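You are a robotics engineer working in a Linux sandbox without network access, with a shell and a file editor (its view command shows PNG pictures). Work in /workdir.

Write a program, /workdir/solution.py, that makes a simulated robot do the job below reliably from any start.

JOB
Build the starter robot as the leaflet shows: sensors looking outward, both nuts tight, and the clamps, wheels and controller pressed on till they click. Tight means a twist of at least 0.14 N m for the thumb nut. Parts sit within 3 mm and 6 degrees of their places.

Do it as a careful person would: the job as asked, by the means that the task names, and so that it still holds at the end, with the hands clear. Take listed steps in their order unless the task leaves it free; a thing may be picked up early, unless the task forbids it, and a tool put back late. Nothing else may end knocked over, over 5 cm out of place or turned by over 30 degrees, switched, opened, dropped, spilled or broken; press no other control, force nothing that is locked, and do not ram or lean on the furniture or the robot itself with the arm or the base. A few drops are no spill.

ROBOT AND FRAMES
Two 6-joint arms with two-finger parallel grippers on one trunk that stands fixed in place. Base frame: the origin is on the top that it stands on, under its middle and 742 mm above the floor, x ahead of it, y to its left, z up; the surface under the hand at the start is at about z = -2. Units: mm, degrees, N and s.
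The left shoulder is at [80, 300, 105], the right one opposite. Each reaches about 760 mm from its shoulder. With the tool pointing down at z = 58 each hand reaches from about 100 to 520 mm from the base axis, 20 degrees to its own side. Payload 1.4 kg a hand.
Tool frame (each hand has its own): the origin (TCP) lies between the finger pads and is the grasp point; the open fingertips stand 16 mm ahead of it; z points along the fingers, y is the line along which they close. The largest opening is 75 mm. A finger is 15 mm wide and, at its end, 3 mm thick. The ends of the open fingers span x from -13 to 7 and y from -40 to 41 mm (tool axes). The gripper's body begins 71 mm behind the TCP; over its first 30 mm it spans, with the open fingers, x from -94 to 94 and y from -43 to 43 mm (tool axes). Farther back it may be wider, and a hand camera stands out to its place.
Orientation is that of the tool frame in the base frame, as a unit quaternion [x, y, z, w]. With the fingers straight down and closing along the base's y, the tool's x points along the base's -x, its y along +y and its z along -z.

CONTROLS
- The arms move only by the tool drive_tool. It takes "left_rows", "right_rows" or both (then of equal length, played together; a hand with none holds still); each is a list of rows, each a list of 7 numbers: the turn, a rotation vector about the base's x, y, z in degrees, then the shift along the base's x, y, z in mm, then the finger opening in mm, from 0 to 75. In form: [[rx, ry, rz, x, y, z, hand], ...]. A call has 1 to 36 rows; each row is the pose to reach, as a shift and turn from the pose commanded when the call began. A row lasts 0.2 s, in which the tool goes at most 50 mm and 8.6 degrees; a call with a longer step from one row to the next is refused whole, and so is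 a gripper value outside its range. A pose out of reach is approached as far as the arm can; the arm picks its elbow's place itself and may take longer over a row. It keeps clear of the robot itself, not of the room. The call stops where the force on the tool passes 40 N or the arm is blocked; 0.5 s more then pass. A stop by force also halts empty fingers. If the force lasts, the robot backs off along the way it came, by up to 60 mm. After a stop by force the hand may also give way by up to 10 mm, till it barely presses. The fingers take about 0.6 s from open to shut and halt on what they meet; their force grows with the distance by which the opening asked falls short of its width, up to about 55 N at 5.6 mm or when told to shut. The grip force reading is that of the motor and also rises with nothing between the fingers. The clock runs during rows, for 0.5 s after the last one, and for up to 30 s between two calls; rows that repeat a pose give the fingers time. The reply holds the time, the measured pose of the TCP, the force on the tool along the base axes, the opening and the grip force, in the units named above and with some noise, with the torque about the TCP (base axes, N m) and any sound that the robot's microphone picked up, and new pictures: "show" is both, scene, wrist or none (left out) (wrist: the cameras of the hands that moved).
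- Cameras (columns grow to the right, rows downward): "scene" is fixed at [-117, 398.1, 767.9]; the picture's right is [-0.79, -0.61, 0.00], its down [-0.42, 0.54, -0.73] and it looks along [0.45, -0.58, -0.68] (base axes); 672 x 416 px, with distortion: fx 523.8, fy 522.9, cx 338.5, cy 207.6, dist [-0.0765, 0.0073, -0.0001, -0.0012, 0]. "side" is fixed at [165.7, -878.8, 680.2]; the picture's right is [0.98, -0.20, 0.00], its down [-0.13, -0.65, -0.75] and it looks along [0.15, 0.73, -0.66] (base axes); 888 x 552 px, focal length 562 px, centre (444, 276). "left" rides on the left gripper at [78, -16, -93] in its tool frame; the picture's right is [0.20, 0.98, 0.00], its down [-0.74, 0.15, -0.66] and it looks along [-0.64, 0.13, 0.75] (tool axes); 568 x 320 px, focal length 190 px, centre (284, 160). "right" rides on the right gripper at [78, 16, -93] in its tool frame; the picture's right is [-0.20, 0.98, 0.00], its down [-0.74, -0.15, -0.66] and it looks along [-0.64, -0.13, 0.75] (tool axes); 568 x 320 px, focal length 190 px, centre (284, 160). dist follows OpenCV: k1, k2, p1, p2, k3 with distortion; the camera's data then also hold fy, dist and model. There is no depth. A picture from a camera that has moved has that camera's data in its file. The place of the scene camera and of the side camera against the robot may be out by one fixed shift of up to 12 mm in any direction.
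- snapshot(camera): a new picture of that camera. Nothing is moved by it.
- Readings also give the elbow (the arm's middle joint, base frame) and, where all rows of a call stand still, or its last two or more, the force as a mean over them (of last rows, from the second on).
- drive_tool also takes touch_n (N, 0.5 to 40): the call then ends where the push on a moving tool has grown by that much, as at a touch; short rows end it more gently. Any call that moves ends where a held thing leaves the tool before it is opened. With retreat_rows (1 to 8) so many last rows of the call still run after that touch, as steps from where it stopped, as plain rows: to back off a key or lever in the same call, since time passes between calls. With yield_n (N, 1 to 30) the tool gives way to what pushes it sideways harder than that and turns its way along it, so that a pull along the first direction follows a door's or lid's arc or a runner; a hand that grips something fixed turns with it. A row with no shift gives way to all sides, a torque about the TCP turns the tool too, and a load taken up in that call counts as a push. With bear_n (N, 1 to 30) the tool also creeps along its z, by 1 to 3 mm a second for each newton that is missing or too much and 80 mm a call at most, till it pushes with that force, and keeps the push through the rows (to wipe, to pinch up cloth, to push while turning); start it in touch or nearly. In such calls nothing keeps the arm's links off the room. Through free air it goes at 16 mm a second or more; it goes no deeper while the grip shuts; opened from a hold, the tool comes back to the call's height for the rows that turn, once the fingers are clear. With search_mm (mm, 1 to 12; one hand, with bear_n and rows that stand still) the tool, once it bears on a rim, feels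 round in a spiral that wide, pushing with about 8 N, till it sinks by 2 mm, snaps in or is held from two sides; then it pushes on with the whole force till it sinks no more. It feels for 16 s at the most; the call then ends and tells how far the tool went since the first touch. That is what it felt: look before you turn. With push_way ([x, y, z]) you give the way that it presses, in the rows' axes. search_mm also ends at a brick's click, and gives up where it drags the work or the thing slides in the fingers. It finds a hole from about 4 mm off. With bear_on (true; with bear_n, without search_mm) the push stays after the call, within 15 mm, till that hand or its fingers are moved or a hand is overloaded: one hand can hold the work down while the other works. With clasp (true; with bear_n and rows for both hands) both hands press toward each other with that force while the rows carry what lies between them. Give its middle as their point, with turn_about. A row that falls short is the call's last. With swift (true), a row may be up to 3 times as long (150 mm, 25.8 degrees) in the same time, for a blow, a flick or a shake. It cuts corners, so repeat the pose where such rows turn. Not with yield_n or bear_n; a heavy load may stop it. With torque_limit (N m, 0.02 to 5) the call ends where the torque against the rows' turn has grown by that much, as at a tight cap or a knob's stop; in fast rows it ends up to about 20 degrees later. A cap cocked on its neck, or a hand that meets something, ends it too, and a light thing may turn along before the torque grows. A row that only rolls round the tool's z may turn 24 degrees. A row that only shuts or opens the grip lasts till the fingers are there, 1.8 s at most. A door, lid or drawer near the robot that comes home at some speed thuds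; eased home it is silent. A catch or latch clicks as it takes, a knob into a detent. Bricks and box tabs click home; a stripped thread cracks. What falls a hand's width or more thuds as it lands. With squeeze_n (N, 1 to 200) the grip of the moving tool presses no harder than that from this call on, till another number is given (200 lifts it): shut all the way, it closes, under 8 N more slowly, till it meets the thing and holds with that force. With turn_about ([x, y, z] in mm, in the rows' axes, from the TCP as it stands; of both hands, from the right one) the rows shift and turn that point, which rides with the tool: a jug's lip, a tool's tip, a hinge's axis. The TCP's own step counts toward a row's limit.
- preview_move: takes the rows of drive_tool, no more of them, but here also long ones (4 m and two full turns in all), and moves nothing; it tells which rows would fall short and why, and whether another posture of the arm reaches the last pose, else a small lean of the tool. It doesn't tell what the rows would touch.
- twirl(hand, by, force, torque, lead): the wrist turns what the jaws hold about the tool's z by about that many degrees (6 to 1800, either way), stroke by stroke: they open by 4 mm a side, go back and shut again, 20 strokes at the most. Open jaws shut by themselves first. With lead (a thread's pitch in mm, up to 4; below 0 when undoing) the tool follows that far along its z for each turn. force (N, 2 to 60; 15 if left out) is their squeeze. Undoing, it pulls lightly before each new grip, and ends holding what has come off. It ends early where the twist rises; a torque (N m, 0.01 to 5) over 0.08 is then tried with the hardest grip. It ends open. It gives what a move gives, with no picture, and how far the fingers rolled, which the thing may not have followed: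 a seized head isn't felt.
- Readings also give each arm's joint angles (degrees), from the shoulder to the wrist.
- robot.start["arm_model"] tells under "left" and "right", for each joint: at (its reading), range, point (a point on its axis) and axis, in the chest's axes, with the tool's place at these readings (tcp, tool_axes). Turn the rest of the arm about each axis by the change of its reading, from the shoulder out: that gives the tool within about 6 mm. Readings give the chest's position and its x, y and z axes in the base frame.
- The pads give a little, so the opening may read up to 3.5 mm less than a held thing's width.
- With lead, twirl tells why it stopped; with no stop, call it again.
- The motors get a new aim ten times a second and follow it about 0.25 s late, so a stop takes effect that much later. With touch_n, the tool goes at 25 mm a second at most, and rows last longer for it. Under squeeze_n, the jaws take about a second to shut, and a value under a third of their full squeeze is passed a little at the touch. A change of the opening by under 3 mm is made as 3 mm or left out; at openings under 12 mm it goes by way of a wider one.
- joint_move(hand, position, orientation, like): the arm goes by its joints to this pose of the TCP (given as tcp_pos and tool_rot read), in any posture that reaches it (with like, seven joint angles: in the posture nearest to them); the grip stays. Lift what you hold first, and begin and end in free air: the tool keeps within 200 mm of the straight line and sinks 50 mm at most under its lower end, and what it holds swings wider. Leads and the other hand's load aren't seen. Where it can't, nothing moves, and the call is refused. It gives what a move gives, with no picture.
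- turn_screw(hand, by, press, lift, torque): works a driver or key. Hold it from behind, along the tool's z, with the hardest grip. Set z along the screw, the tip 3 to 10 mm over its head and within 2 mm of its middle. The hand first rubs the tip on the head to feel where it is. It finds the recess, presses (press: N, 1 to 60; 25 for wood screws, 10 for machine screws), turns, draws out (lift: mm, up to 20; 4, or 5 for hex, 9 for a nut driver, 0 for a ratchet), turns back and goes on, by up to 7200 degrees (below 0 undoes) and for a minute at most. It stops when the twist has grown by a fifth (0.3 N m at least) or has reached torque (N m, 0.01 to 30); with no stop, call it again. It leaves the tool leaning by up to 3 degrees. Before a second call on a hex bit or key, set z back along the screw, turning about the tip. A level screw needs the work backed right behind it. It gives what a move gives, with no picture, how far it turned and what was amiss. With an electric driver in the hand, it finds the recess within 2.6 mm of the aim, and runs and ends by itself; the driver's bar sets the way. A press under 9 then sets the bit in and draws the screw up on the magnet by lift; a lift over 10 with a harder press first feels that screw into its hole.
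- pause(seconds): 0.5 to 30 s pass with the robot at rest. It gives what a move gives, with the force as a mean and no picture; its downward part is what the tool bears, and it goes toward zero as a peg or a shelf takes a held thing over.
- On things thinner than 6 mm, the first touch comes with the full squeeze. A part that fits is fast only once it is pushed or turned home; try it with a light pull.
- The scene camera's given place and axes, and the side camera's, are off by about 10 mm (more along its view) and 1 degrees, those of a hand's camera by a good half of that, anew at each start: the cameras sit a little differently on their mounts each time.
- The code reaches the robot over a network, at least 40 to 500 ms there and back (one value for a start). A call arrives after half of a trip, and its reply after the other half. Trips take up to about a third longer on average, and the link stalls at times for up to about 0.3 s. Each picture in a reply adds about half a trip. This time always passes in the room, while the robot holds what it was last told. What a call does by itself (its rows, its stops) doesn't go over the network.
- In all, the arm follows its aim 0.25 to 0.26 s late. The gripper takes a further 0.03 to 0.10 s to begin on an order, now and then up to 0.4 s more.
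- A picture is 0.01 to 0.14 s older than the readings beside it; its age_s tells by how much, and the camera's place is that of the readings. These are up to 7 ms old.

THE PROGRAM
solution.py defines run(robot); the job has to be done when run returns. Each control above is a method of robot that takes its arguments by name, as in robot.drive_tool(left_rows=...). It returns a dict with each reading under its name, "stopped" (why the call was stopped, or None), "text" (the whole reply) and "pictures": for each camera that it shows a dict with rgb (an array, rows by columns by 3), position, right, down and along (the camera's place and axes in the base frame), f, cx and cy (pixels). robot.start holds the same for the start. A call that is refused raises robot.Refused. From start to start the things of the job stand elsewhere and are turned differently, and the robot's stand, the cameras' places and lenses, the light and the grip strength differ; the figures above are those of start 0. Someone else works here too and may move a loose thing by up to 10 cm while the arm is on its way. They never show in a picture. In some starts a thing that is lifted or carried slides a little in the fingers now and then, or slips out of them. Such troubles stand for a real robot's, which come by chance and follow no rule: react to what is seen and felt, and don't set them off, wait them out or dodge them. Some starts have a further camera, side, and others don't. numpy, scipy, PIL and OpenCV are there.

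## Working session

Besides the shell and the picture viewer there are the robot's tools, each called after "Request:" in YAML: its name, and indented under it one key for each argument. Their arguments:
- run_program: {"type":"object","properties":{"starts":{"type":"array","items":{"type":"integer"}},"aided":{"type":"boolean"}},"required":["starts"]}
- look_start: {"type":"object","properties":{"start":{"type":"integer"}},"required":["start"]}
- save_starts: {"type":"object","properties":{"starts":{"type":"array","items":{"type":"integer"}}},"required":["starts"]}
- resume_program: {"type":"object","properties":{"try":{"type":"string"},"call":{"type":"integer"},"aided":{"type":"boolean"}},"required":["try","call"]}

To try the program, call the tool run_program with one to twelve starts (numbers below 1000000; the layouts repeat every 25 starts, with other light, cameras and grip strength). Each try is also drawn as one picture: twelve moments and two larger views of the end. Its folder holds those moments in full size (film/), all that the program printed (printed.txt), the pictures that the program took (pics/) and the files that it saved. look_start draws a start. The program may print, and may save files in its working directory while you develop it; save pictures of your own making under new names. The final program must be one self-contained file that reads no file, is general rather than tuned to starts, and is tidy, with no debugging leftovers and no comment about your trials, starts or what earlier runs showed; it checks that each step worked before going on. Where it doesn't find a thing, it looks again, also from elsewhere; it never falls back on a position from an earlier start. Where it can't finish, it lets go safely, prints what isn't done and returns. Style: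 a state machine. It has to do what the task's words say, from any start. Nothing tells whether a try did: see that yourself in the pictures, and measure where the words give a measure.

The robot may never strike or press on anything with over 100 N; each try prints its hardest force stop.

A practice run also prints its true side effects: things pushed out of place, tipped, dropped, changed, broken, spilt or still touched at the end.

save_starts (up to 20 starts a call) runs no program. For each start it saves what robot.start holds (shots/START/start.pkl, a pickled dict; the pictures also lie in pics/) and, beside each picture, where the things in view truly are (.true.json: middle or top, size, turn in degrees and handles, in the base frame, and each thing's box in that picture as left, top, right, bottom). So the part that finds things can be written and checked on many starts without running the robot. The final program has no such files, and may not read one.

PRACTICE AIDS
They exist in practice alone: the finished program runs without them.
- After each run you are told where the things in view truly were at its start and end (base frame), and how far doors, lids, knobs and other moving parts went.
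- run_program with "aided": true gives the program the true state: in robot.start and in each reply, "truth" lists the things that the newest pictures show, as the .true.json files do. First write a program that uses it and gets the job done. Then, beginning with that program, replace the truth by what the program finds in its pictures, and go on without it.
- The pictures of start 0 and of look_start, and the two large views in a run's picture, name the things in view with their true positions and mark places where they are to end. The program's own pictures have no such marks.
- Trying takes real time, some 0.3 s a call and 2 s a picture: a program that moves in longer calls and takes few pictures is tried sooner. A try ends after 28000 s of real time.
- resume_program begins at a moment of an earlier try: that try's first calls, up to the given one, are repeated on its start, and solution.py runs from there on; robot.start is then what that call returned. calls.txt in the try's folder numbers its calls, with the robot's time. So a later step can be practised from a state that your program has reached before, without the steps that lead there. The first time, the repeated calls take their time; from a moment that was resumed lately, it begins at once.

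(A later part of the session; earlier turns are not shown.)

```bash
cd /workdir && cat src/i_eyes.py src/l_fastening.py src/m_builder.py
```

```text
# ------------------------------------------------------------------ keeping track of things with the hand cameras

SEEN, WELL_SEEN = 0.3, 0.5
NUDGES = np.array([(0, 0, 0), (2, 2, 2), (7, 7, 5)])
MOUNT_SLIPS = [(0, 0, 0), *itertools.product((-4, 4), (-5, 5), (-9, 9))]
SLIPS = np.array([(0.7, 1.5, 0.8, 0.5, 0.6, 0.5, 1), (0.7, 1.5, 0.8, 2, 0.6, 2, 5), (2, 10, 2, 3, 0.6, 3, 5)])


class Watcher(Room):
    def fit_mount(self, arm, guess):
        """How well the fingers are seen in the arm's first pictures, and how the camera then sits on the hand."""
        usual, pose, firmness = inv(MOUNTS[arm.hand]), inv(guess), 1 / np.array([0.4, 0.4, 0.4, 5, 5, 10]) ** 2
        for reach, blur in ((20, 8), (14, 5), (10, 3), (6, 2), (4, 1), (3, 0.6)):
            matches = [Match(picture, [(fingers(gap), pose), (housing(arm.hand, gap), pose)], 0, up, reach)
                       for picture, gap, up in arm.samples[len(arm.samples) > 2:]]
            for _ in range(4):
                back = restep(inv(pose))
                weight, pull = (np.mean(terms, 0) for terms in zip(*[match.pull(pose, blur) for match in matches]))
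                pose = pose @ to_pose(np.linalg.solve(weight + (back.T * firmness) @ back,
                                                      pull + back.T @ (firmness * to_step(usual @ inv(pose)))))
        return np.mean([match.support(pose)[0] for match in matches]), inv(pose)

    def picture(self, arm, reply):
        """The picture of a hand's camera in a reply; the first few also tell how that camera is mounted."""
        picture = Picture(reply["pictures"][arm.hand])
        if len(arm.samples) < 6:
            arm.samples.append((picture, arm.gap, arm.camera[2, :3]))
            guesses = [arm.mount] + [MOUNTS[arm.hand] @ shift(*slip) for slip in MOUNT_SLIPS] * (len(arm.samples) < 4)
            arm.mount = max((self.fit_mount(arm, guess) for guess in guesses), key=lambda fit: fit[0])[1]
        return picture

    def in_view(self, arm, picture, farthest):
        """The things that the picture should show, the largest first."""
        sizes = {}
        for thing in self.things:
            middle = carry(inv(arm.camera) @ self.pose(thing), thing.kind.solid.middle)
            size = thing.kind.solid.radius / max(middle[2], 1) * picture.f
            if middle[2] > 30 and length(middle) < farthest + thing.kind.solid.radius and picture.holds(picture.project(middle), -size / 2):
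                sizes[thing] = size
        return sorted(sizes, key=sizes.get, reverse=True)

    def scene(self, arm, things):
        view, hand, other = inv(arm.camera), inv(arm.mount), self.other(arm)
        return ([(thing.kind.solid, view @ self.pose(thing)) for thing in things] +
                [(fingers(arm.gap), hand), (housing(arm.hand, arm.gap), hand)] + [(fingers(other.gap), view @ other.tool)] * other.busy)

    def sighting(self, arm, picture, things, thing, doubts, enough=WELL_SEEN):
        """Fits a thing under ever wider doubts till it is well seen; gives the best fit and the index of its doubt."""
        scene, which, best = self.scene(arm, things), things.index(thing), (Sighting(SAME), 0)
        for index, doubt in enumerate(doubts):
            seen = sight(picture, scene, which, arm.camera[2, :3], doubt + shape_doubt(*scene[which]), gloss=0.6)
            if seen.count > 15 and seen.support > 1.15 * best[0].support:
                best = seen, index
            if best[0].support > enough:
                break
        return best

    def track(self, arm, picture, things, thing, nudges):
        """Fits a thing on the table where it is expected, or else as if nudged, and learns from it; gives its support."""
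        slopes = self.world.slopes(arm.hand, arm.joints, thing.place, self.pose(thing))
        doubt, own = slopes @ self.world.cov @ slopes.T, slopes[:, thing.place]
        seen, index = self.sighting(arm, picture, things, thing, [2 * doubt + own * nudge ** 2 @ own.T for nudge in nudges])
        if seen.support > SEEN:
            self.world.loosen(thing.place, nudges[index])
            self.world.learn(slopes, seen.weight, seen.pull)
        return seen.support

    def track_held(self, arm, picture, things, slips):
        """Fits the thing in the fingers, which may have slid, most of all up or down; gives its support."""
        thing, up = arm.held, np.r_[0, 0, 0, arm.tool[2, :3] * (1, 0, 1)]
        thing.offset = arm.first_hold
        ways = restep(shift(z=-PAD) @ thing.offset) @ np.c_[np.eye(6), up]
        doubts = [ways * spread ** 2 @ ways.T for spread in slips]
        seen, index = self.sighting(arm, picture, things, thing, doubts, SEEN)
        if seen.support > SEEN:
            thing.offset = thing.offset @ to_pose(seen.step(thing.kind.solid, doubts[index]))
        return seen.support

    def track_fitted(self, arm, picture, things, thing):
        """Fits a part in its seat, out of which it may stand; gives its support."""
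        way = np.r_[0, 0, 0, thing.seat.way @ thing.offset[:3, :3]]
        doubt = np.diag([1, 1, 1, 0.1, 0.1, 0.1]) + 3 ** 2 * np.outer(way, way)
        seen, _ = self.sighting(arm, picture, things, thing, [doubt])
        if seen.support > SEEN:
            thing.offset = thing.offset @ to_pose(way * (way @ seen.step(thing.kind.solid, doubt)))
        return seen.support

    def spokes_behind(self, picture, scene, index, up):
        """Whether a wheel shows spokes on the side that should have none, or the other way round."""
        pose = scene[index][1]
        side = unit(inv(pose)[:3, 3] - WHEEL.middle)[0]
        hub = picture.project(carry(pose, HUB * (np.sign(side), 1, 1)))
        red = tones(np.maximum(picture.sample(hub[None])[0], 0))[render(scene, picture.rays(hub), up)[0] == index, 1]
        return abs(side) > 0.3 and len(red) > 30 and (np.ptp(np.percentile(red, (30, 92))) > 0.15) != (side > 0)

    def half_turn(self, arm, picture, thing):
        """The half turn by which a close picture shows a part on the table to lie otherwise than was thought, or None."""
        things, kind = self.in_view(arm, picture, 300), thing.kind
        scene, index, up = self.scene(arm, things), things.index(thing), arm.camera[2, :3]
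        pose = scene[index][1]

        def support(half):
            scene[index] = kind.solid, pose @ half
            glossy = kind.solid is NUT and (thing.offset @ half)[2, 2] < -0.9
            doubt = np.diag([0.5, 0.5, 25, 9, 9, 2]) + shape_doubt(*scene[index])
            return sight(picture, scene, index, up, doubt, gloss=0.6).support * (1.5 if glossy else 1)

        if kind.solid is WHEEL:
            return kind.about_turn if self.spokes_behind(picture, scene, index, up) else None
        rivals = [(kind.about_turn, 1.25)] * bool(kind.turned(kind.about_turn) > 90)
        rivals += [(kind.overturn, 1.07)] * bool(kind in self.upset and kind.solid in (NUT, BATTERY) and abs(thing.offset[2, 2]) > 0.9)
        return next((half for half, margin in rivals if support(half) > max(margin * support(SAME), SEEN)), None)

    def turn_about(self, thing, half):
        """Takes it that a part on the table lies turned by this half turn."""
        pose, offset = self.pose(thing) @ half, thing.offset @ half
        thing.offset = min(thing.kind.rests, key=lambda rest: length((offset @ inv(rest))[2] * (20, 20, 20, 1) - (0, 0, 20, 0)))
        self.world.put(thing.place, pose @ inv(thing.offset), 2)

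    def look(self, arm, reply, *wanted, slips=SLIPS):
        """Takes in the picture of a reply; gives the support of each thing that it tried."""
        picture = self.picture(arm, reply)
        things = self.in_view(arm, picture, 300)
        loose = [thing for thing in things if thing.kind.pinches and not thing.seat and not self.holder(thing) and thing not in wanted]
        supports = {thing: self.track_fitted(arm, picture, things, thing) if thing.seat else
                    self.track(arm, picture, things, thing, NUDGES if thing in wanted else NUDGES[:1])
                    for thing in [*wanted, *loose[:3]] if thing in things and not self.holder(thing)}
        for chassis, deck in itertools.product(wanted, things):
            if chassis.kind.solid is CHASSIS and deck.kind.solid is DECK and deck.home:
                nudges = NUDGES[:1] if supports.get(chassis, 0) > SEEN else NUDGES
                supports[chassis] = max(supports.get(chassis, 0), self.track(arm, picture, things, deck, nudges))
        if arm.held in things:
            supports[arm.held] = self.track_held(arm, picture, things, slips)
        return collections.defaultdict(float, supports)


# ------------------------------------------------------------------ making parts fast

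SNUG_TWIST, TIGHT_TWIST, THREAD = 0.11, 0.26, 6.05 * 360


class Fastener(Handler):
    def squeeze_on(self, wheel):
        """Presses a wheel home between its hub and the back of its motor."""
        motor = min((thing for thing in self.fitted if thing.kind is KINDS["motor"]), key=lambda thing: length(apart(thing.offset, wheel.offset)[3:]))
        stance = self.stance_at(AXLE_ENDS, self.pose(motor))
        arm = stance.arm
        self.straddle(self.chassis, stance, motor.offset)
        for force in (20, 35, 55):
            if not self.clicked:
                self.touch_look(arm, arm.grip(0, squeeze_n=force, show="wrist"))
                log("  squeezed", force, arm.gap, truth(self, wheel))
        width = arm.gap + 1
        self.release(arm, width)
        self.inspect(arm, wheel)
        if width < 46 and not wheel.home:
            raise Lost(wheel)

    def press_on(self, thing):
        """Presses a part from above with the shut fingertips till it clicks, or once if it has no catch."""
        top = shift(*carry(thing.offset, thing.kind.solid.middle)[:2], carry(thing.offset, thing.kind.solid.corners)[:, 2].max())
        stance, force = self.stance_at(FINGERTIPS, self.pose(self.chassis) @ top), 24
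        arm = stance.arm
        self.straddle(self.chassis, stance, top)
        lag = arm.lag
        for _ in range(3 if thing.seat.hold else 1):
            if not self.clicked:
                force = self.press(arm, thing.seat, lag, force)
                log("  pressed", round(force), to_step(inv(self.pose(self.chassis) @ top) @ arm.tool @ shift(z=16))[3:] + (0, 0, thing.proud), truth(self, thing))
        self.inspect(arm, thing)

    def press_again(self, thing):
        """Takes hold of a part that stands proud of its seat and presses it in."""
        stance = self.stance_at(thing.kind, self.pose(thing), thing)
        arm = stance.arm
        self.straddle(self.chassis, stance, between(thing.seat.pose, thing.offset, 0.7))
        lag = arm.lag
        arm.grip(0, squeeze_n=45)
        self.press(arm, thing.seat, lag, 0.9 * HARDEST if thing.seat.snug else 12)
        self.release(arm, stance.grasp.pinch.width)
        self.inspect(arm, thing)

    def bracing(self, helper, nut):
        """The stance in which the helper holds the chassis down and leaves the most room over the nut, or None."""
        middle, worker = self.middle(nut), self.other(helper)
        forearm = np.linspace(middle[:2], BASE[worker.hand][:2], 8)
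        stations = [Station(self, BRACE, self.pose(self.chassis) @ spot, self.obstacles()) for spot in BRACE_SPOTS]
        for station in stations:
            hull = (station.tools[..., :3, :3] @ HAND_POINTS[::3].T + station.tools[..., :3, 3:]).swapaxes(-1, -2) - middle
            near = np.hypot(length(hull[..., :2]), 3 * np.maximum(45 - hull[..., 2], 0)).min(-1)
            wrist = length((station.tools @ WRIST)[..., None, :2] - forearm).min(-1)
            crowding = np.maximum(125 - near, 0) / 2 + np.maximum(210 - wrist, 0) / 3
            station.surcharge([crowding if arm is helper else np.inf for arm in self.arms])
        stances = first_carry(stations, stations)[1]
        return stances and stances[0]

    def nut_tool(self, nut, angle):
        return self.pose(self.chassis) @ nut.seat.pose @ turn(z=-angle) @ ON_THREAD.tool

    def stroke(self, brace, nut):
        """The longest run of angles through which the hand that does not brace can turn the nut."""
        arm, obstacles, gap = self.other(brace.arm), self.obstacles(nut), ON_THREAD.pinch.gap
        helper = brace.station.pose @ brace.twin @ brace.grasp.tool
        links = link_points(brace.arm.hand, brace.arm.joints_for(helper))[:-6, None]

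        def clear_of_helper(tool):
            return (self.clearance(arm, tool, gap, [(HAND, helper)]) > 12 and
                    length(link_points(arm.hand, arm.joints_for(tool))[:-6] - links).min() > 120)

        def free(tool):
            return (joint_room(arm.joints_for(tool)) > 6 and self.clearance(arm, tool, gap, obstacles) > -1 and
                    clear_of_helper(tool) and clear_of_helper(tool @ shift(z=-HOVER)))

        marks = "".join("x" if free(self.nut_tool(nut, angle)) else "-" for angle in range(0, 360, 8))
        return 8 * np.arange(*max(re.finditer("x*", 2 * marks), key=lambda run: len(run[0])).span())

    def twist(self, arm, nut, angles):
        """Turns a nut through one stroke, in ever smaller steps as it comes down and grows tight, and lets go."""
        lag, angle, twists = arm.lag, angles[0], [0]
        arm.grip(0, squeeze_n=200)
        if abs(arm.gap - ON_THREAD.pinch.width) > 4:
            arm.grip(ON_THREAD.pinch.gap)
            raise Lost(nut) if self.setbacks else Trouble("the fingers missed the nut")
        while angle < angles[-1] and not nut.home:
            step = min(3 if nut.twist > SNUG_TWIST else max(THREAD - 150 - nut.screwed, 16), angles[-1] - angle)
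            postures = [arm.joints_for(self.nut_tool(nut, mark)) for mark in np.linspace(angle, angle + step, int(step / 8.1) + 2)]
            arm.send([joints + lag + arm.strain(joints, self.middle(nut), (0, 0, -2)) for joints in postures])
            angle, nut.screwed, nut.twist = angle + step, nut.screwed + step, max(arm.torque[2], nut.twist - 0.02)
            twists.append(arm.torque[2])
            nut.home = np.mean(twists[-2:]) > TIGHT_TWIST
        log("  twist", len(twists) - 1, np.mean(twists[-2:]))
        arm.send([arm.joints + lag], ON_THREAD.pinch.gap)

    def turn_back(self, arm, nut, angles):
        """Lifts the open fingers off a nut, turns them back to the start of their stroke and sets them on again."""
        over = shift(z=-15)
        marks = [arm.joints_for(arm.tool @ over)] + [arm.joints_for(self.nut_tool(nut, angle) @ over) for angle in angles[::-1]]
        marks = [joints for joints in marks[:-1] if joints[5] <= marks[0][5]] + marks[-1:]
        postures = arm.line(arm.tool @ over, 5) + [joints for pair in zip(marks, marks[1:]) for joints in postures_between(arm.hand, *pair, 48)]
        if self.touch_look(arm, arm.send(np.add(postures + marks[-1:], arm.free_lag), show="wrist"))[self.chassis] < 0.8 * SEEN:
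            raise Trouble("the chassis gave way")
        arm.settle(self.nut_tool(nut, angles[0]) @ over, 4)
        arm.settle(self.nut_tool(nut, angles[0]), 2)
        log("    ", truth(self, nut))

    def screw_down(self, nut):
        """Turns a nut down stroke by stroke till it is tight, while the other hand holds the chassis."""
        braces = filter(None, (self.bracing(arm, nut) for arm in self.arms))
        brace, angles = max(((brace, self.stroke(brace, nut)) for brace in braces), key=lambda way: len(way[1]), default=(None, []))
        log("brace", brace and (brace.arm.hand, round(brace.cost)), 8 * len(angles))
        if len(angles) < (12 if awkwardness(self.pose(self.chassis)) > 3 and self.slides < 2 else 5):
            raise Awkward("the two hands have no room at the nut")
        helper, arm = brace.arm, self.other(brace.arm)
        self.straddle(self.chassis, brace, inv(self.pose(self.chassis)) @ brace.station.pose)
        lag, helper.busy = helper.lag, True
        helper.ease(lag + helper.strain(helper.joints, carry(helper.tool, (0, 0, 16)), (0, 0, -18)))
        self.world.loosen(self.chassis.place, 2)
        self.straddle(self.chassis, Stance(None, arm, ON_THREAD, turn(z=-angles[0]), ON_THREAD.pinch.gap), nut.seat.pose)
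        braced, most = helper.tool, max(nut.screwed, THREAD) + 360
        self.twist(arm, nut, angles)
        while not nut.home and nut.screwed < most and length(apart(braced, helper.tool)[3:]) < 12:
            self.turn_back(arm, nut, angles)
            self.twist(arm, nut, angles)
        self.touch_look(arm, self.withdraw(arm))
        helper.ease(lag)
        self.touch_look(helper, self.withdraw(helper))
        helper.busy = False


# ------------------------------------------------------------------ the state machine

PARTS = [kind for kind in KINDS.values() if kind.pinches]
PATIENCE = 8
MISHAPS = (Trouble, ArithmeticError, LookupError, ValueError)


class Builder(Fastener):
    """Each state is a method that does one step and gives the next state."""

    def __init__(self, robot):
        super().__init__(robot)
        self.part = self.taking = self.putting = self.trouble = None

    def build(self, state):
        while state:
            try:
                state = state()
            except MISHAPS as trouble:
                log("TROUBLE", repr(trouble), where(trouble))
                self.trouble = trouble
                if isinstance(trouble, Awkward) and self.slides < 3:
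                    state = self.shift_chassis
                elif isinstance(trouble, Unhandy) and self.drags < 5:
                    state = self.draw_near
                else:
                    self.setbacks += 1
                    state = self.recover if self.setbacks < PATIENCE else self.finish

    def open_seats(self):
        """The empty seats of the leaflet's first step that is not done."""
        empty = [seat for seat in SEATS if not any(thing.seat is seat for thing in self.fitted)]
        return [seat for seat in empty if seat.kind is empty[0].kind]

    def orient(self):
        self.locate_leaflet()
        for arm in self.arms:
            with contextlib.suppress(Trouble):
                self.leave_leaflet(arm)
        self.survey(PARTS, 36)
        self.refine_leaflet(0)
        return self.choose

    def choose(self):
        log("", save(self))
        seats = self.open_seats()
        if any(thing not in self.things for thing in self.fitted) or not self.all_of(KINDS["chassis"]):
            return self.seek_chassis
        if not all(thing.home for thing in self.fitted):
            return self.fasten
        if not seats:
            return self.finish
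        if all(thing.seat for thing in self.all_of(seats[0].kind)):
            return self.seek_part
        if self.setbacks in (2, 4, 6) and self.trouble:
            return self.put_aside
        self.part, self.taking, self.putting = self.plan(seats)
        return self.deliver if self.holder(self.part) else self.take

    def seek_chassis(self):
        self.survey([KINDS["chassis"]], 25)
        if self.lacking([KINDS["chassis"]]):
            raise Trouble("the chassis was not found")
        for thing in self.fitted:
            thing.place = self.chassis.place
        self.things += self.fitted
        return self.choose

    def seek_part(self):
        kind = self.open_seats()[0].kind
        for looks in (6, 25):
            self.survey([kind], looks, lambda: self.at_hand(kind))
            self.upset |= set(self.lacking([kind]))
        if all(thing.seat for thing in self.all_of(kind)):
            raise Trouble(f"no {kind.name} was found")
        return self.choose

    def take(self):
        self.pick(self.part, self.taking)
        return self.deliver

    def deliver(self):
        if self.putting.station.seat:
            self.fit(self.part, self.putting)
            return self.tick_off if self.part.home else self.choose
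        self.set_down(self.part, self.putting)
        self.stops += 1
        if self.stops > 4:
            raise Trouble(f"the {self.part.kind.name} does not come to lie right")
        return self.choose

    def tick_off(self):
        """A part is home, so the next one gets the full patience."""
        self.setbacks = self.slides = self.drags = self.stops = 0
        return self.choose

    def put_aside(self):
        """Empties the hands, so that a part can be taken afresh."""
        self.trouble = None
        for arm in self.arms:
            if arm.held:
                self.set_down(arm.held, self.plan_rest(arm))
        return self.choose

    def shift_chassis(self):
        self.slides += 1
        self.lift_hands()
        self.slide(*self.plan_slide())
        return self.choose

    def draw_near(self):
        self.drags += 1
        self.drag(self.trouble.thing, *self.plan_drag(self.trouble.thing))
        return self.choose

    def fasten(self):
        part = self.part = next(thing for thing in self.fitted if not thing.home)
        if part.tries > (1 if part.proud > part.seat.snug + 1.5 else 3 if part.seat.hold else 2):
            return self.take_out
        ways = {"motor": self.press_on, "clamp": self.press_on, "wheel": self.squeeze_on, "nut": self.screw_down, "controller": self.press_on}
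        ways.get(part.kind.name, self.press_again)(part)
        if not part.home:
            raise Trouble(f"the {part.kind.name} is not fast")
        return self.tick_off

    def take_out(self):
        """Takes a part that has missed its seat off the chassis again."""
        part, stance = self.part, self.stance_at(self.part.kind, self.pose(self.part), self.part)
        self.fitted.remove(part)
        part.seat, part.place = None, self.world.new_place()
        self.world.put(part.place, self.pose(self.chassis), 2)
        self.pick(part, stance)
        return self.choose

    def recover(self):
        """Forgets what was lost and takes the hands up out of the work."""
        if isinstance(self.trouble, Lost):
            thing, arm = self.trouble.thing, self.holder(self.trouble.thing)
            if not arm or arm.gap < 6:
                self.forget(thing)
            if arm and arm.gap < 6:
                arm.held = None
                self.upset.add(thing.kind)
            if thing.seat:
                self.fitted.remove(thing)
                self.upset.add(thing.kind)
        self.lift_hands()
        return self.choose

    def lift_hands(self):
        for arm in sorted(self.arms, key=lambda arm: arm.busy):
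            if arm.tool[2, 3] < self.world.table + 85:
                arm.command, arm.busy = None, False
                arm.move(shift(z=10) @ arm.tool @ shift(z=arm.tool[2, 3] - self.world.table - 85), 8)

    def finish(self):
        """Puts down what is held, takes the hands clear of the work and tells what isn't done."""
        trouble = self.trouble
        for step in (self.lift_hands, self.put_aside, *(functools.partial(step, arm) for step in (self.let_go, self.stand_back) for arm in self.arms)):
            with contextlib.suppress(*MISHAPS):
                step()
        left = [seat.kind.name for seat in SEATS if not any(thing.seat is seat and thing.home for thing in self.fitted)]
        print(f"Stopped because {trouble}. Not done: {', '.join(left)}." if left else "The starter robot is built.")

    def let_go(self, arm):
        """Lowers what an arm still holds till it touches something, and leaves it there."""
        if arm.held:
            arm.move(shift(z=-self.height(arm.held)) @ arm.tool, 4, touch_n=5)
            self.release(arm, arm.gap + 1)
            self.withdraw(arm)

    def stand_back(self, arm):
        self.make_way(arm, self.middle(self.chassis)[None] + [(0, 0, 0), (0, 0, 100)])


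def run(robot):
    builder = Builder(robot)
    builder.build(builder.orient)
```

```bash
cd /workdir && cat src/f_kit.py
```

```text
# ------------------------------------------------------------------ the kit: how its parts lie, are held and go together

PAD = 10.0


@dataclass(eq=False)
class Pinch:
    """Where the pads take a part: they close along the frame's y from so much room, and their tips keep over the floor."""
    frame: np.ndarray
    width: float
    cost: float = 0.0
    room: float = 14.0
    floor: float = 2.6

    @property
    def gap(self):
        return self.width + self.room


@dataclass(eq=False)
class Grasp:
    """A pinch and the tool's pose for it, in the part's frame."""
    pinch: Pinch
    tool: np.ndarray


@dataclass(eq=False)
class Kind:
    name: str
    count: int
    solid: Solid
    colours: list = field(default_factory=list)
    pinches: list = field(default_factory=list)
    twins: list = field(default_factory=lambda: [SAME])
    falls: list = field(default_factory=list)
    leans: dict = field(default_factory=lambda: {0: 0})
    easy_tilt: float = 20.0

    def __post_init__(self):
        self.about_turn, self.overturn = (shift(*self.solid.middle) @ half @ shift(*-self.solid.middle) for half in (turn(z=180), turn(x=180)))
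        self.skeleton = self.solid.skeleton(3 if self.solid.radius < 100 else self.solid.radius / 12)
        self.rests = [SAME] + [shift(*-carry(fall, self.solid.middle)[:2], -carry(fall, self.solid.corners)[:, 2].min()) @ fall
                               for fall in self.falls]
        self.grasps = [Grasp(pinch, pinch.frame @ turn(z=flip) @ turn(y=tilt) @ DOWN @ shift(z=-PAD))
                       for pinch in self.pinches for flip in (0, 180) for tilt in np.arange(-180, 180, 11.25)]

    def stands(self):
        """The rests in which the part may be put down, each with the leans from which it tips back into it."""
        axes = [pinch.frame[:3, 1] for pinch in self.pinches]
        return [(self.rests[index], {tuple(angle * axis) for angle in np.arange(-lean, lean + 1, 11.25) for axis in axes})
                for index, lean in self.leans.items()]

    def turned(self, pose):
        """By how many degrees a pose in the part's frame differs from the nearest of its twins."""
        return np.arccos(np.clip(max(np.trace(pose @ twin) for twin in self.twins) / 2 - 1, -1, 1)) / RAD

    def period(self, rest):
        """The turn on the table after which a part that rests like this looks the same."""
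        return 360 / sum((rest @ twin @ inv(rest))[2, 2] > 0.999 for twin in self.twins)


@dataclass(eq=False)
class Seat:
    """A part's pose on the chassis, and how far out of it, along way, it may land on rims and begins to bind.
    What holds it, the wall that guides it in, the slant of a push on it, and the least and most presses that it gets."""
    kind: Kind
    pose: np.ndarray
    rims: tuple
    snug: float = 0.0
    hold: str = ""
    way: tuple = (0, 0, 1)
    wall: tuple = (0, 0, 0)
    slant: float = 0.0
    presses: tuple = (0, 4)

    @property
    def entry(self):
        return self.rims[0]

    @property
    def foot(self):
        """Where a push on the part passes into the chassis."""
        return np.r_[np.median(carry(self.pose, self.kind.skeleton), 0)[:2], carry(self.pose, self.kind.solid.corners)[:, 2].min() + 4]

    @property
    def push(self):
        """The way to push on the part: at the chassis' edge it slants inward, so as not to tip it."""
        return np.r_[-self.slant * unit(self.foot[:2]), -1]

    @property
    def short(self):
        """How far short of its seat the part is brought, if it is made fast in a step of its own."""
        return self.snug * (self.hold in ("hooks", "shaft", "thread"))


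@dataclass(eq=False)
class Thing:
    """A thing rides at offset on a place of the world, or in the tool of the arm that holds it."""
    kind: Kind
    place: np.ndarray
    offset: np.ndarray
    seat: Seat = None
    belief: float = 0.0
    lead: float = 0.0
    home: bool = False
    screwed: float = 0.0
    twist: float = 0.0
    tries: int = 0

    @property
    def proud(self):
        """How far it stands out of its seat."""
        return apart(self.seat.pose, self.offset)[3:] @ self.seat.way

    @property
    def sure(self):
        """Whether enough views agree that it is there, and on the way it lies."""
        return self.belief >= 1.5 and self.lead >= 0.2


def spins(axis, count, height=0.0):
    return [shift(z=height) @ turn(**{axis: 360 * index / count}) @ shift(z=-height) for index in range(count)]


ACROSS = turn(z=90)
KINDS = {kind.name: kind for kind in (
    Kind("chassis", 1, CHASSIS, [BLUE], [Pinch(shift(0, POSTS[0][1], PLATE + 23) @ ACROSS, 57, room=18)]),
    Kind("motor", 2, MOTOR, [BRASS, BRONZE], [Pinch(shift(z=15), 16), Pinch(shift(z=17) @ ACROSS, 36.3, 16, floor=11)], spins("x", 4, 8)),
    Kind("clamp", 2, CLAMP, [ORANGE], [Pinch(shift(-4, 0, 6.9) @ turn(y=-90), 23), Pinch(shift(-10.8, 0, 6.9) @ turn(y=-90) @ ACROSS, 13.8)],
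         spins("x", 2, 6.9), [turn(y=90), turn(y=-90), turn(x=90)], {0: 11.25, 1: 22.5, 2: 0, 3: 0}),
    Kind("wheel", 2, WHEEL, [BLACK], [Pinch(shift(z=24), 40), Pinch(shift(z=38) @ ACROSS, 12, 30)], spins("x", 24, 24), [SAME, turn(y=90), turn(y=-90)],
         {1: 11.25, 2: 0, 3: 0}),
    Kind("battery", 1, BATTERY, [YELLOW], [Pinch(shift(z=13.5), 22), Pinch(shift(z=13.5) @ ACROSS, 44, 10), Pinch(shift(z=6) @ ACROSS, 44, 30)],
         spins("z", 2), [turn(x=90), turn(x=180)], {0: 22.5, 1: 11.25}),
    Kind("sensor", 3, SENSOR, [BLACK, GREEN, RED],
         [Pinch(shift(z=20) @ ACROSS, 18), Pinch(shift(0, -5, 23) @ turn(x=3) @ ACROSS, 18, 20), Pinch(shift(z=29), 8, 24)],
         falls=[turn(x=-90), turn(x=67), turn(y=90), turn(y=-90)], leans={0: 0, 1: 0, 2: 0, 3: 0, 4: 0}),
    Kind("spacer", 4, SPACER, [CREAM], [Pinch(shift(z=21), 12)], spins("z", 24), [turn(x=90)], {0: 11.25, 1: 0}),
    Kind("deck", 1, DECK, [JADE], [Pinch(shift(z=21.5) @ ACROSS, 21), Pinch(shift(z=22), 34.8, 24)], falls=[SAME], leans={1: 0}),
    Kind("nut", 2, NUT, [BRASS], [Pinch(shift(z=12.5), 22), Pinch(shift(z=8), 22, 30)], spins("z", 24), [turn(x=180), turn(y=90)], {0: 11.25, 2: 11.25}),
    Kind("controller", 1, CONTROLLER, [NAVY],
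         [Pinch(shift(0, -2, 18.8) @ ACROSS, 14, floor=12.6), Pinch(shift(z=12), 38, 10),
          *[Pinch(shift(7 * side, 0, 12) @ turn(y=-7.5 * side), 38, 14) for side in (-1, 1)]],
         falls=[turn(y=180), turn(y=110), turn(y=-110)], leans={0: 22.5, 2: 11.25, 3: 11.25}),
    Kind("strip", 1, STRIP, [WHITE], twins=spins("z", 2)),
    Kind("wheel stand", 2, WHEEL_STAND), Kind("deck stand", 1, DECK_STAND), Kind("leaflet", 1, LEAFLET))}

SIDES = ((1, SAME), (-1, turn(z=180)))
ON_PLATE = shift(z=PLATE)
SEATS = [
    *[Seat(KINDS["motor"], ON_PLATE @ shift(24 * side, AXLE) @ facing, (9.5, 6.8, 5), 2.8, wall=(-side, 0, 0), presses=(0, 2))
      for side, facing in SIDES],
    *[Seat(KINDS["clamp"], ON_PLATE @ shift(24 * side, AXLE, 9.6) @ turn(y=90) @ shift(z=-6.9), (16, 6.8), 4, "hooks") for side, _ in SIDES],
    *[Seat(KINDS["wheel"], ON_PLATE @ shift(53 * side, AXLE, -16) @ facing, (10,), 3, "shaft", (side, 0, 0)) for side, facing in SIDES],
    Seat(KINDS["battery"], ON_PLATE @ shift(0, -17.5, 1.4), (3,)),
    *[Seat(KINDS["sensor"], ON_PLATE @ slot, (7.9,), 5, slant=0.2, presses=(2, 4)) for slot in SLOTS],
    *[Seat(KINDS["spacer"], ON_PLATE @ shift(x, y), (37, 26) if y > AXLE else (30.7,)) for x, y in POSTS],
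    Seat(KINDS["deck"], ON_PLATE @ shift(0, AXLE, 12), (13, 7)),
    *[Seat(KINDS["nut"], ON_PLATE @ shift(x, y, 26), (11.2,), 5.5, "thread") for x, y in POSTS[2:]],
    Seat(KINDS["controller"], ON_PLATE @ shift(0, AXLE + 1.2, 27.8), (6,), 4.5, "click")]
AXLE_ENDS = Kind("axle", 0, MOTOR, pinches=[Pinch(shift(10, 0, 16.2) @ ACROSS, 56, room=8, floor=PLATE + 10.2)])
FINGERTIPS = Kind("top of a part", 0, MOTOR, pinches=[Pinch(shift(z=9), 0, room=0)], twins=spins("z", 12), easy_tilt=2.5)
BRACE = Kind("top of the chassis", 0, MOTOR, pinches=[Pinch(shift(z=11) @ turn(x=lean), 0, room=0) for lean in (0, 32, 50)], twins=spins("z", 18))
PAW = Kind("top of a loose part", 0, MOTOR, pinches=[Pinch(shift(z=10) @ turn(x=lean), 0, room=0) for lean in (0, 32, 48, 58)], twins=spins("z", 24))
ON_THREAD = Grasp(Pinch(SAME, 22, room=11), shift(z=14 + PAD) @ DOWN @ shift(1.3))
BRACE_SPOTS = [shift(x, -17, PLATE + height) for x, height in ((-33, 0), (-11, 16.4), (11, 16.4), (33, 0))]
```

```bash
cd /workdir && cat src/ib_survey.py && cat exp/drop.py
```

```text
# ------------------------------------------------------------------ looking over the table

CELLS = np.mgrid[-90:900:25, -750:751:25, 10:11].reshape(3, -1).T.astype(float)
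NARROW = 14.0
CLEAR_FIND, LEAFLET_FOUND = 0.38, 150


def stated_camera(data):
    pose = shift(*data["position"])
    pose[:3, :3] = Rotation.from_matrix(np.c_[data["right"], data["down"], data["along"]]).as_matrix()
    return pose


def around(point, width):
    """A bell of height 1 over the cells of the table."""
    return np.exp(-0.5 * (length(CELLS[:, :2] - point[:2]) / width) ** 2)


class Surveyor(Watcher):
    def __init__(self, robot):
        super().__init__(robot)
        self.leaflet, self.unseen, self.fitted = None, np.ones(len(CELLS)), []
        self.odd, self.shown = np.zeros((2, len(CELLS)))
        self.views = [(arm, arm.joints, self.picture(arm, robot.start)) for arm in self.arms]

    def middle(self, thing):
        return carry(self.pose(thing), thing.kind.solid.middle)

    def all_of(self, kind):
        return [thing for thing in self.things if thing.kind is kind]

    def loose(self, thing):
        return bool(thing.kind.colours) and not thing.seat and not self.holder(thing)

    def forget(self, thing):
        """Drops what is known of a thing and of what is fitted on it, and draws the next looks to where it was."""
        self.unseen += 3 * around(self.middle(thing), 70)
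        gone = [thing] + self.fitted * (thing.kind is KINDS["chassis"])
        self.things = [other for other in self.things if other not in gone]

    def unexplained(self):
        """For each cell of the table, how much of it doesn't look bare though no known thing is near."""
        outlines = np.vstack([carry(self.pose(thing), thing.kind.skeleton) for thing in self.things if not self.holder(thing)])
        return self.odd / (self.shown + 0.3) * (KDTree(outlines[:, :2]).query(CELLS[:, :2])[0] > 25)

    def hand_views(self):
        return [(picture, self.world.tool(arm.hand, joints) @ arm.mount) for arm, joints, picture in self.views]

    def locate_leaflet(self):
        """Finds the leaflet in the first pictures, or else with the arms tucked in and turned to and fro."""
        fixed = [data for camera, data in self.robot.start["pictures"].items() if camera not in HANDS]
        for swing in (None, 0, 35, -35, 70):
            for arm in self.arms * (swing is not None):
                goal = folded(self.views[HANDS.index(arm.hand)][1][0] + max(swing, 0) * INWARD[arm.hand], roll=swing)
                reply = self.follow(arm, postures_between(arm.hand, arm.joints, goal, 30), NARROW, show="both")
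                self.views.append((arm, arm.joints, self.picture(arm, reply)))
                fixed[0] = reply["pictures"]["scene"]
            pose, score = find_leaflet([(Picture(data), stated_camera(data)) for data in fixed] + self.hand_views())
            if score > LEAFLET_FOUND:
                self.leaflet, self.leeway = self.add(KINDS["leaflet"], SAME, pose, 0), 45
                return
        raise Trouble("the leaflet was not found")

    def crowding(self, arm, postures):
        """How near to the leaflet, and to the walls behind it, an arm comes on its way through these postures."""
        links = [carry(inv(self.pose(self.leaflet)), link_points(arm.hand, joints)[7:]) for joints in postures]
        nearness = 130 - np.array([(LEAFLET.distance(points, 130), SURROUNDINGS.distance(points, 130)) for points in links])
        return nearness[:, 0].max() ** 3 / 60 + nearness[-1] @ nearness[-1] + 8 * abs(postures[-1][0] - arm.joints[0])

    def leave_leaflet(self, arm):
        """Takes a hand that starts near the leaflet straight away from its side or its face, and draws the arm in."""
        if self.clearance(arm, arm.tool, arm.gap, self.obstacles()) < 10:
            leaflet = self.pose(self.leaflet)
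            along, back, _ = carry(inv(leaflet), arm.tool[:3, 3])
            away = leaflet[:3, :3] @ ((55 * np.sign(along), -8, 0) if back > 20 else (0, -50, 0))
            arm.move(shift(*away) @ arm.tool, 12, opening=NARROW)
            ways = [postures_between(arm.hand, arm.joints, folded(arm.joints[0] + swing, fold), 25)
                    for swing in range(-30, 31, 10) for fold in (DRAWN_IN, TUCKED)]
            self.follow(arm, min(ways, key=lambda postures: self.crowding(arm, postures)))

    def leaflet_shown(self, picture, camera):
        """How much of the leaflet's print a hand's camera has before it, above the fingers."""
        view = inv(camera) @ self.pose(self.leaflet) @ turn(x=60)
        points = carry(view, np.mgrid[-200:201:40, 20:300:40, 0:1].reshape(3, -1).T)
        shown = (points[:, 2] > 20) & picture.holds(picture.project(points)) & (points[:, 1] < np.abs(points[:, 0]))
        return shown @ np.clip(-unit(points) @ view[:3, 2], 0, 0.5)

    def refine_leaflet(self, leeway):
        """Fits the leaflet to the best views of it; from then on the arms give it this leeway."""
        views = sorted(self.hand_views(), key=lambda view: -self.leaflet_shown(*view))
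        pose, score = find_leaflet(views[:7], self.pose(self.leaflet))
        if score > LEAFLET_FOUND:
            self.world.put(self.leaflet.place, pose, 0)
            self.leeway = min(self.leeway, leeway)
        log("leaflet", pose[:2, 3], round(yaw_of(pose)), round(score))

    def kit_area(self, points):
        """How likely a part is to lie at these points: the kit is spread in front of the leaflet and beside it."""
        along, back, _ = np.moveaxis(carry(inv(self.pose(self.leaflet)), points), -1, 0)
        return (np.clip((590 - np.abs(along)) / 170, 0, 1) * np.clip((560 + back) / 160, 0, 1) *
                (back < np.where(np.abs(along) < 200, 20, 170)))

    def sharpness(self, arm, tool):
        """For each cell of the table, how well the hand's camera shows it from this pose, from 0 to 1."""
        picture, view, hand = self.views[HANDS.index(arm.hand)][2], inv(tool @ arm.mount), inv(arm.mount)
        points = carry(view, CELLS)
        seen = (points[:, 2] > 20) & picture.holds(picture.project(points), 22) & (length(points) < FARTHEST + 40)
        scene = [(fingers(NARROW + 10), hand), (fingers(0), hand), (housing(arm.hand, NARROW), hand), (FIXTURES, view),
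                 (LEAFLET, view @ self.pose(self.leaflet))]
        seen[seen] = render(scene, points[seen] / points[seen, 2:], np.zeros(3))[0] < 0
        return seen * np.clip((FARTHEST + 40 - length(points)) / 150, 0, 1)

    def viewpoints(self):
        """The poses from which the table can be looked at, each with its arm and what it shows of the table and of the leaflet."""
        found, obstacles = [], self.obstacles()
        stances = [(reach, 105, 0, roll) for reach in (170, 250, 330, 410) for roll in (-100, -50, 0, 50, 100)]
        stances += [(reach, height, tilt, roll) for reach, height, tilt in ((490, 105, -15), (580, 105, -35)) for roll in (-80, -35, 0, 35, 80)]
        for arm, swing, (reach, height, tilt, roll) in itertools.product(self.arms, range(-75, 106, 15), stances):
            tool = (shift(*BASE[arm.hand][:2], height) @ turn(z=swing * INWARD[arm.hand]) @ shift(reach) @
                    turn(y=tilt) @ DOWN @ turn(z=roll))
            if (self.kit_area(tool[:3, 3]) > 0 and joint_room(arm.joints_for(tool)) > 2 and
                    self.clearance(arm, tool, NARROW, obstacles) > 12):
                found.append((arm, tool, np.r_[self.sharpness(arm, tool), self.leaflet_shown(self.views[0][2], tool @ arm.mount)]))
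        return found

    def likely_rests(self, kind):
        """Parts lie as they were laid out till one is upset; none is on a stand once all its stands are empty."""
        stands = self.all_of(KINDS.get(kind.name + " stand"))
        return kind.rests[len(stands) >= kind.count:] if kind in self.upset else [SAME]

    def spot(self, arm, picture):
        """The clear finds of a picture, no two at one place, and the kinds looked for; doubtful ones draw the next looks."""
        chassis = KINDS["chassis"]
        built = [thing for thing in self.things if thing.seat or self.holder(thing) or thing is self.leaflet]
        built += self.all_of(chassis) * any(thing.seat for thing in built)
        robot = [(FIXTURES, inv(arm.camera)), (HAND.solid, inv(arm.camera) @ self.other(arm).tool)]
        view = Overhead(picture, arm.camera, self.world.table, self.scene(arm, built) + robot, self.kit_area)
        kinds = [kind for kind in KINDS.values() if kind.colours and sum(thing.kind is kind for thing in built) < kind.count]
        if self.fitted and chassis in kinds:
            pieces = CHASSIS.pieces + [piece for thing in self.fitted for piece in placed(thing.offset, thing.kind.solid.pieces)]
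            colours = [BLUE, *{thing.kind.colours[0] for thing in self.fitted} - {BLACK, CREAM}]
            finds = [replace(find, kind=chassis, support=find.support * (1 + len(self.fitted) / 60))
                     for find in view.finds(replace(chassis, solid=Solid(pieces), colours=colours), [SAME])]
            kinds = [chassis]
        else:
            finds = [find for kind in kinds for find in view.finds(kind, self.likely_rests(kind))]
        clear = []
        for find in sorted(finds, key=lambda find: -find.score - find.support - min(find.kind.solid.radius, 30) / 100):
            if any(length(unit(find.middle) * length(other.middle) - other.middle) <
                   0.75 * max(find.kind.solid.radius, min(other.kind.solid.radius, 45)) for other in clear):
                continue
            if find.support > CLEAR_FIND and find.shown > 0.7 and find.hue > 0:
                clear.append(find)
            elif find.support > 0.3 and find.hue > 0.3 and len(self.all_of(find.kind)) < find.kind.count:
                self.unseen *= 1 + 3 * around(carry(arm.camera, find.middle), 20)
        return clear, view, kinds

    def surprise(self, arm, find, thing):
        """The slopes, weight and size of the turn and shift from where a thing is expected to a find."""
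        middle, found = self.middle(thing), arm.camera @ find.pose
        slopes = self.world.slopes(arm.hand, arm.joints, thing.place, shift(*middle))[2:]
        sight_line, period = np.r_[0, unit(carry(arm.camera, find.middle) - arm.camera[:3, 3])], thing.kind.period(find.rest)
        yaw = (yaw_of(found @ inv(self.pose(thing))) + period / 2) % period - period / 2
        alike = find.rest is thing.offset and abs(yaw) < 30
        weight = np.diag([alike * (period > 45) / 7 ** 2, *[1 / 2.5 ** 2] * 3]) - np.outer(sight_line, sight_line) / 2.51 ** 2
        return slopes, weight, np.r_[yaw, carry(arm.camera, find.middle) - middle], alike

    def oddness(self, arm, find, thing):
        slopes, weight, miss, _ = self.surprise(arm, find, thing)
        return miss @ np.linalg.solve(np.eye(4) + weight @ slopes @ self.world.cov @ slopes.T, weight @ miss)

    def credit(self, arm, find, thing):
        """Learns from a find that shows this thing."""
        slopes, weight, miss, alike = self.surprise(arm, find, thing)
        self.world.learn(slopes, weight, weight @ miss)
        worth = np.clip((find.support - 0.3) / 0.15, 0, 1.5) * min(250 / length(find.middle), 1) ** 2
        thing.belief, thing.lead = min(thing.belief + worth, 2.3), min(thing.lead + (1 if alike else -1) * find.lead * worth, 0.3)
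        if thing.lead < 0:
            thing.offset, thing.lead = find.rest, -thing.lead
            self.world.put(thing.place, arm.camera @ find.pose @ inv(find.rest), (3, 3, 7))

    def scan(self, arm, reply):
        """Takes in the parts that the picture of a reply shows, and doubts those that it should show and doesn't."""
        picture = self.picture(arm, reply)
        self.views.append((arm, arm.joints, picture))
        self.unseen *= 1 - 0.8 * self.sharpness(arm, arm.tool)
        finds, view, kinds = self.spot(arm, picture)
        self.odd, self.shown = view.clutter(CELLS) + (self.odd, self.shown)
        missed = [thing for thing in self.things if self.loose(thing) and thing.kind in kinds]
        while finds:
            pairs = [(self.oddness(arm, find, thing), find, thing) for find in finds for thing in missed if thing.kind is find.kind]
            oddness, find, thing = min(pairs + [(20, finds[0], None)], key=lambda pair: pair[0])
            finds.remove(find)
            missed = [other for other in missed if other is not thing]
            self.credit(arm, find, thing or self.add(find.kind, find.rest, arm.camera @ find.pose, (200, 200, 40)))
        for thing in missed:
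            thing.belief -= 0.7 * view.shows(carry(inv(arm.camera), self.middle(thing)))
        self.weed(missed)

    def weed(self, missed):
        """Forgets things that are disbelieved, one too many of their kind, or a piece of a larger one."""
        for kind in KINDS.values():
            ranked = sorted(self.all_of(kind), key=lambda thing: -thing.belief - 9 * (not self.loose(thing)) + 0.1 * (thing in missed))
            larger = [other for other in self.things if other.kind.solid.radius > kind.solid.radius + 5 and other.belief > 1]
            for index, thing in enumerate(ranked):
                within = any(other.kind.solid.distance(carry(inv(self.pose(other)), [self.middle(thing)]), 9) < 3 and
                             (other not in missed or thing in missed) for other in larger)
                if self.loose(thing) and (thing.belief < 0 or within or (index >= kind.count and ranked[kind.count - 1].sure)):
                    self.things.remove(thing)

    def lacking(self, kinds):
        return [kind for kind in kinds if sum(thing.sure for thing in self.all_of(kind)) < kind.count]

    def at_hand(self, kind):
        """Whether a loose part of this kind is known for sure."""
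        return any(thing.sure and self.loose(thing) for thing in self.all_of(kind))

    def survey(self, kinds, looks, enough=lambda: False):
        """Looks from one place after another till all parts of these kinds are known for sure, or enough is."""
        used = []
        for count in range(looks):
            if not self.lacking(kinds) or enough():
                break
            if self.leeway and count in (3, 6, 10):
                self.refine_leaflet(60 / count)
            if count in (0, 3, 6, 10):
                viewpoints = self.viewpoints()
            interest = self.unseen * self.kit_area(CELLS) * np.maximum(40 * self.unexplained() - 5, 1)
            interest *= any(len(self.all_of(kind)) < kind.count for kind in kinds)
            interest += sum(4 * around(self.middle(thing), 15) for thing in self.things if thing.kind in kinds and not thing.sure)
            interest = np.r_[interest, 3 * (self.leeway > 30)]
            arm, tool, _ = max(viewpoints, key=lambda view: view[2] @ interest * all(length(apart(view[1], old)) > 30 for old in used))
            used.append(tool)
            with contextlib.suppress(Trouble):
                self.scan(arm, self.travel(arm, arm.joints_for(tool), None if arm.held else NARROW, show="wrist"))


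_deliver=Builder.deliver
def deliver(s):
    k=s.part.kind.name; key=int(s.robot.start['left_tcp_pos'][0]*10)
    if k in DROP and s.putting.station.seat and sum(t.kind is s.part.kind for t in s.fitted)==s.part.kind.count-1:
        if key%DROP.pop(k)==0:
            arm=s.putting.arm; put=s.plan_rest(arm)
            s.travel(arm,arm.joints_for(shift(z=60)@put.station.pose@put.twin@inv(s.part.offset)@turn(y=-15-key%20)))
            log('DROPPING',k); arm.held=None; arm.grip(60); arm.held=s.part; arm.grip(0)
    return _deliver(s)
Builder.deliver=deliver
DROP={'controller':1,'nut':2}
LIMIT=1700
```

```bash
cd /workdir && for s in 25 29 44 31 38 47; do echo == $s; grep -n -A14 DROPPING runs/046_start$s/dbg.txt | cut -c1-170 | head -34; done
```

```text
== 25
331:929 DROPPING nut
332-931 TROUBLE Lost('the nut is not where it was') [('deliver', 2755), ('grip', 939), ('play', 903), ('send', 894)]
333-938 plan nut 3 left [326.9 -47.3] [289.8  33.1] [0, 0]
334-950    > stopped in row 3 (left hand): the held thing left the tool; the commanded pose is now the measured one
335-950 TROUBLE Lost('the nut is not where it was') [('take', 2528), ('pick', 2047), ('watch', 2010)]
336-951 TROUBLE Lost('the nut is not where it was') [('recover', 2596), ('lift_hands', 2603), ('move', 928), ('send', 885)]
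337-958 plan nut 3 right [330.5 -48.2] [289.6  33.6] [0, 0]
338-969  picked -1.3 [-0.  -0.4  0.  -0.1 -0.   1. ]
339-973  above [ 0.1  0.1  0.1 -0.3  0.2 13.2] T[239, -9, 24]-6/0 -
340-974   in [ 0.2  0.  -0.1 -0.6  0.3 10.9] [-0.1  0.3  1.1] T[239, -9, 24]-6/0 -
341-975   in [ 0.2 -0.1 -0.2 -0.2  0.2  8.1] [0.3 0.5 0.2] T[239, -9, 24]-6/0 -
342-976   in [ 0.2 -0.  -0.3 -0.1 -0.1  5.7] [-0.8 -0.3  2.1] T[240, -9, 24]-6/0 -
343-977   in [ 0.2 -0.  -0.3 -0.1 -0.   5.6] [0.4 0.5 3.1] T[240, -9, 24]-6/0 -
344-979  release 10.0 0.4
345-980  fitted nut False 5.6 0.54 T[240, -9, 24]-6/0 -
--
460:1400 DROPPING controller
461-1402 TROUBLE Lost('the controller is not where it was') [('deliver', 2755), ('grip', 939), ('play', 903), ('send', 894)]
462-1413 TROUBLE Unhandy('no hand can take the controller') [('choose', 2745), ('choose', 2506), ('plan', 1983)]
463-1424  dragged 42.1 [-42.5 -73.6   0. ] [-40.  -72.8   2. ]
464-1429 plan controller 87 left [ 342.2 -104.2] [178.9 118.6] [-45, 14]
465-1441  picked -0.2 [ 0.  -0.1 -0.1  2.5  0.1  3.4]
466-1447  set 2.0
467-1449  release 10.0 0.4
468-1451  looking after controller
469-1498 TROUBLE Trouble('no controller was found') [('seek_part', 2524)]
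470-1532 TROUBLE Trouble('no controller was found') [('seek_part', 2524)]
471-1572 TROUBLE Trouble('no controller was found') [('seek_part', 2524)]
472-1604 TROUBLE Trouble('no controller was found') [('seek_part', 2524)]
473-1644 TROUBLE Trouble('no controller was found') [('seek_part', 2524)]
474-1682 TROUBLE Trouble('no controller was found') [('seek_part', 2524)]
== 29
345:1053 DROPPING controller
346-1055 TROUBLE Lost('the controller is not where it was') [('deliver', 2755), ('grip', 939), ('play', 903), ('send', 894)]
347-1077 plan controller 97 left [256.1  41.5] [416.4 443.9] [-45, 25]
348-1078 TROUBLE Lost('the controller is not where it was') [('take', 2528), ('pick', 2029), ('straddle', 2020), ('watch', 2010)]
349-1101 plan controller 104 left [256.2  41.6] [416.4 443.9] [-41, 17]
350-1110  picked 0.0 [-0.1  0.7  0.   3.1  0.2  3.1]
351-1115  set 0.8
352-1117  release 10.0 0.5
353-1119  looking after controller
354-1123 plan controller 70 left [412.4 447.3] [360.  25.] [39, -49]
355-1124 TROUBLE Lost('the controller is not where it was') [('take', 2528), ('pick', 2029), ('straddle', 2020), ('watch', 2010)]
356-1167 TROUBLE Trouble('no controller was found') [('seek_part', 2524)]
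357-1206 TROUBLE Trouble('no controller was found') [('seek_part', 2524)]
358-1243 TROUBLE Trouble('no controller was found') [('seek_part', 2524)]
359-1272    > left hand out of reach, approached as far as the arm can: row 2 (row 2: the arm would meet the robot's body; short by 6.0 mm and 3.0 degrees)
== 44
377:1143 DROPPING controller
378-1145 TROUBLE Lost('the controller is not where it was') [('deliver', 2755), ('grip', 939), ('play', 903), ('send', 894)]
379-1183 TROUBLE Trouble('no controller was found') [('seek_part', 2524)]
380-1218 TROUBLE Trouble('no controller was found') [('seek_part', 2524)]
381-1251 TROUBLE Trouble('no controller was found') [('seek_part', 2524)]
382-1280 TROUBLE Trouble('no controller was found') [('seek_part', 2524)]
383-1312 TROUBLE Trouble('no controller was found') [('seek_part', 2524)]
384-1347 TROUBLE Trouble('no controller was found') [('seek_part', 2524)]
385-1381 TROUBLE Trouble('no controller was found') [('seek_part', 2524)]
== 31
373:1144 DROPPING controller
374-1146 TROUBLE Lost('the controller is not where it was') [('deliver', 2755), ('grip', 939), ('play', 903), ('send', 894)]
375-1166 plan controller 104 left [ 222.3 -128.5] [266.1  56.4] [22, -36]
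376-1166 TROUBLE Trouble('the right arm cannot get out of the way') [('take', 2528), ('pick', 2029), ('straddle', 2020), ('travel', 1117)]
377-1166 plan controller 112 left [ 222.3 -128.5] [253.9  43.6] [-34, 25]
378-1166 TROUBLE Trouble('the right arm cannot get out of the way') [('take', 2528), ('pick', 2029), ('straddle', 2020), ('travel', 1117)]
379-1166 plan controller 126 left [ 222.3 -128.5] [253.9  43.6] [-34, 25]
380-1166 TROUBLE Trouble('the right arm cannot get out of the way') [('take', 2528), ('pick', 2029), ('straddle', 2020), ('travel', 1117)]
381-1166 plan controller 128 left [ 222.3 -128.5] [253.9  43.6] [22, -36]
382-1166 TROUBLE Trouble('the right arm cannot get out of the way') [('take', 2528), ('pick', 2029), ('straddle', 2020), ('travel', 1117)]
383-1166 plan controller 116 left [ 222.3 -128.5] [266.1  56.4] [22, -36]
384-1166 TROUBLE Trouble('the right arm cannot get out of the way') [('take', 2528), ('pick', 2029), ('straddle', 2020), ('travel', 1117)]
385-1166 plan controller 158 left [ 222.3 -128.5] [266.1  56.4] [19, -40]
386-1166 TROUBLE Trouble('the right arm cannot get out of the way') [('take', 2528), ('pick', 2029), ('straddle', 2020), ('travel', 1117)]
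387-1166 plan controller 163 left [ 222.3 -128.5] [253.9  43.6] [22, -36]
== 38
330:1014 DROPPING controller
331-1016 TROUBLE Lost('the controller is not where it was') [('deliver', 2755), ('grip', 939), ('play', 903), ('send', 894)]
332-1025 plan controller 6 left [436.7 169.2] [303.8 217.2] [0, 0]
333-1034  picked -0.7 [-0.1 -0.2  0.1  0.3  0.   0.9]
334-1038  above [ 0.   0.1  0.  -0.4  0.5  7.6] T[321, 196, 24]33/0 -
335-1039   in [-0.1  0.1  0.1 -0.1  0.3  5.6] [-0.2 -0.3  3. ] T[321, 196, 24]33/0 -
336-1040   in [-0.1  0.   0.1 -0.1  0.3  5.3] [ 0.  -0.7  4.1] T[321, 196, 24]33/0 -
337-1042   pushed [ 0.   0.  -0.1 -0.2  0.   4.1] 15 T[321, 196, 24]33/0 -
338-1045   wiggled [ 1.1  0.7  0.1  0.5 -0.8  3.8] [-1.2 -0.1  1.6] T[321, 196, 24]33/0 -
339-1046   in [ 0.2 -0.   0.2 -0.2 -0.3  3.6] [-0.3 -0.8  4.7] T[321, 196, 24]33/0 -
340-1047    > heard: snap
341-1048   pushed [ 0.5 -0.1  0.1 -0.1 -0.9  0.2] 20 T[321, 196, 24]33/0 -
342-1050  release 10.0 0.2
343-1051  fitted controller True 1.8 0.6 T[321, 196, 24]33/0 -
== 47
368:1138 DROPPING controller
369-1140 TROUBLE Lost('the controller is not where it was') [('deliver', 2755), ('grip', 939), ('play', 903), ('send', 894)]
370-1179 TROUBLE Trouble('no controller was found') [('seek_part', 2524)]
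371-1186 plan controller 93 right [305.  -66.1] [178.6 -68.9] [14, 14]
372-1188 TROUBLE Lost('the controller is not where it was') [('take', 2528), ('pick', 2029), ('straddle', 2021), ('watch', 2010)]
373-1198 plan controller 93 right [305.  -66.7] [178.6 -68.9] [9, 9]
374-1199 TROUBLE Lost('the controller is not where it was') [('take', 2528), ('pick', 2029), ('straddle', 2020), ('watch', 2010)]
375-1204 plan controller 94 left [305. -67.] [360.2 341.2] [-20, -20]
376-1217  picked 0.0 [-0.  -0.3 -0.   0.9  0.5  1.2]
377-1222  set -0.1
378-1224  release 5.0 -0.7
379-1226  looking after controller
380-1230 plan controller 84 left [360.2 350.5] [235. -50.] [39, -49]
381-1239  picked 0.0 [-0.   0.1  0.1  0.2 -0.3  0.7]
382-1245  set 1.4
```

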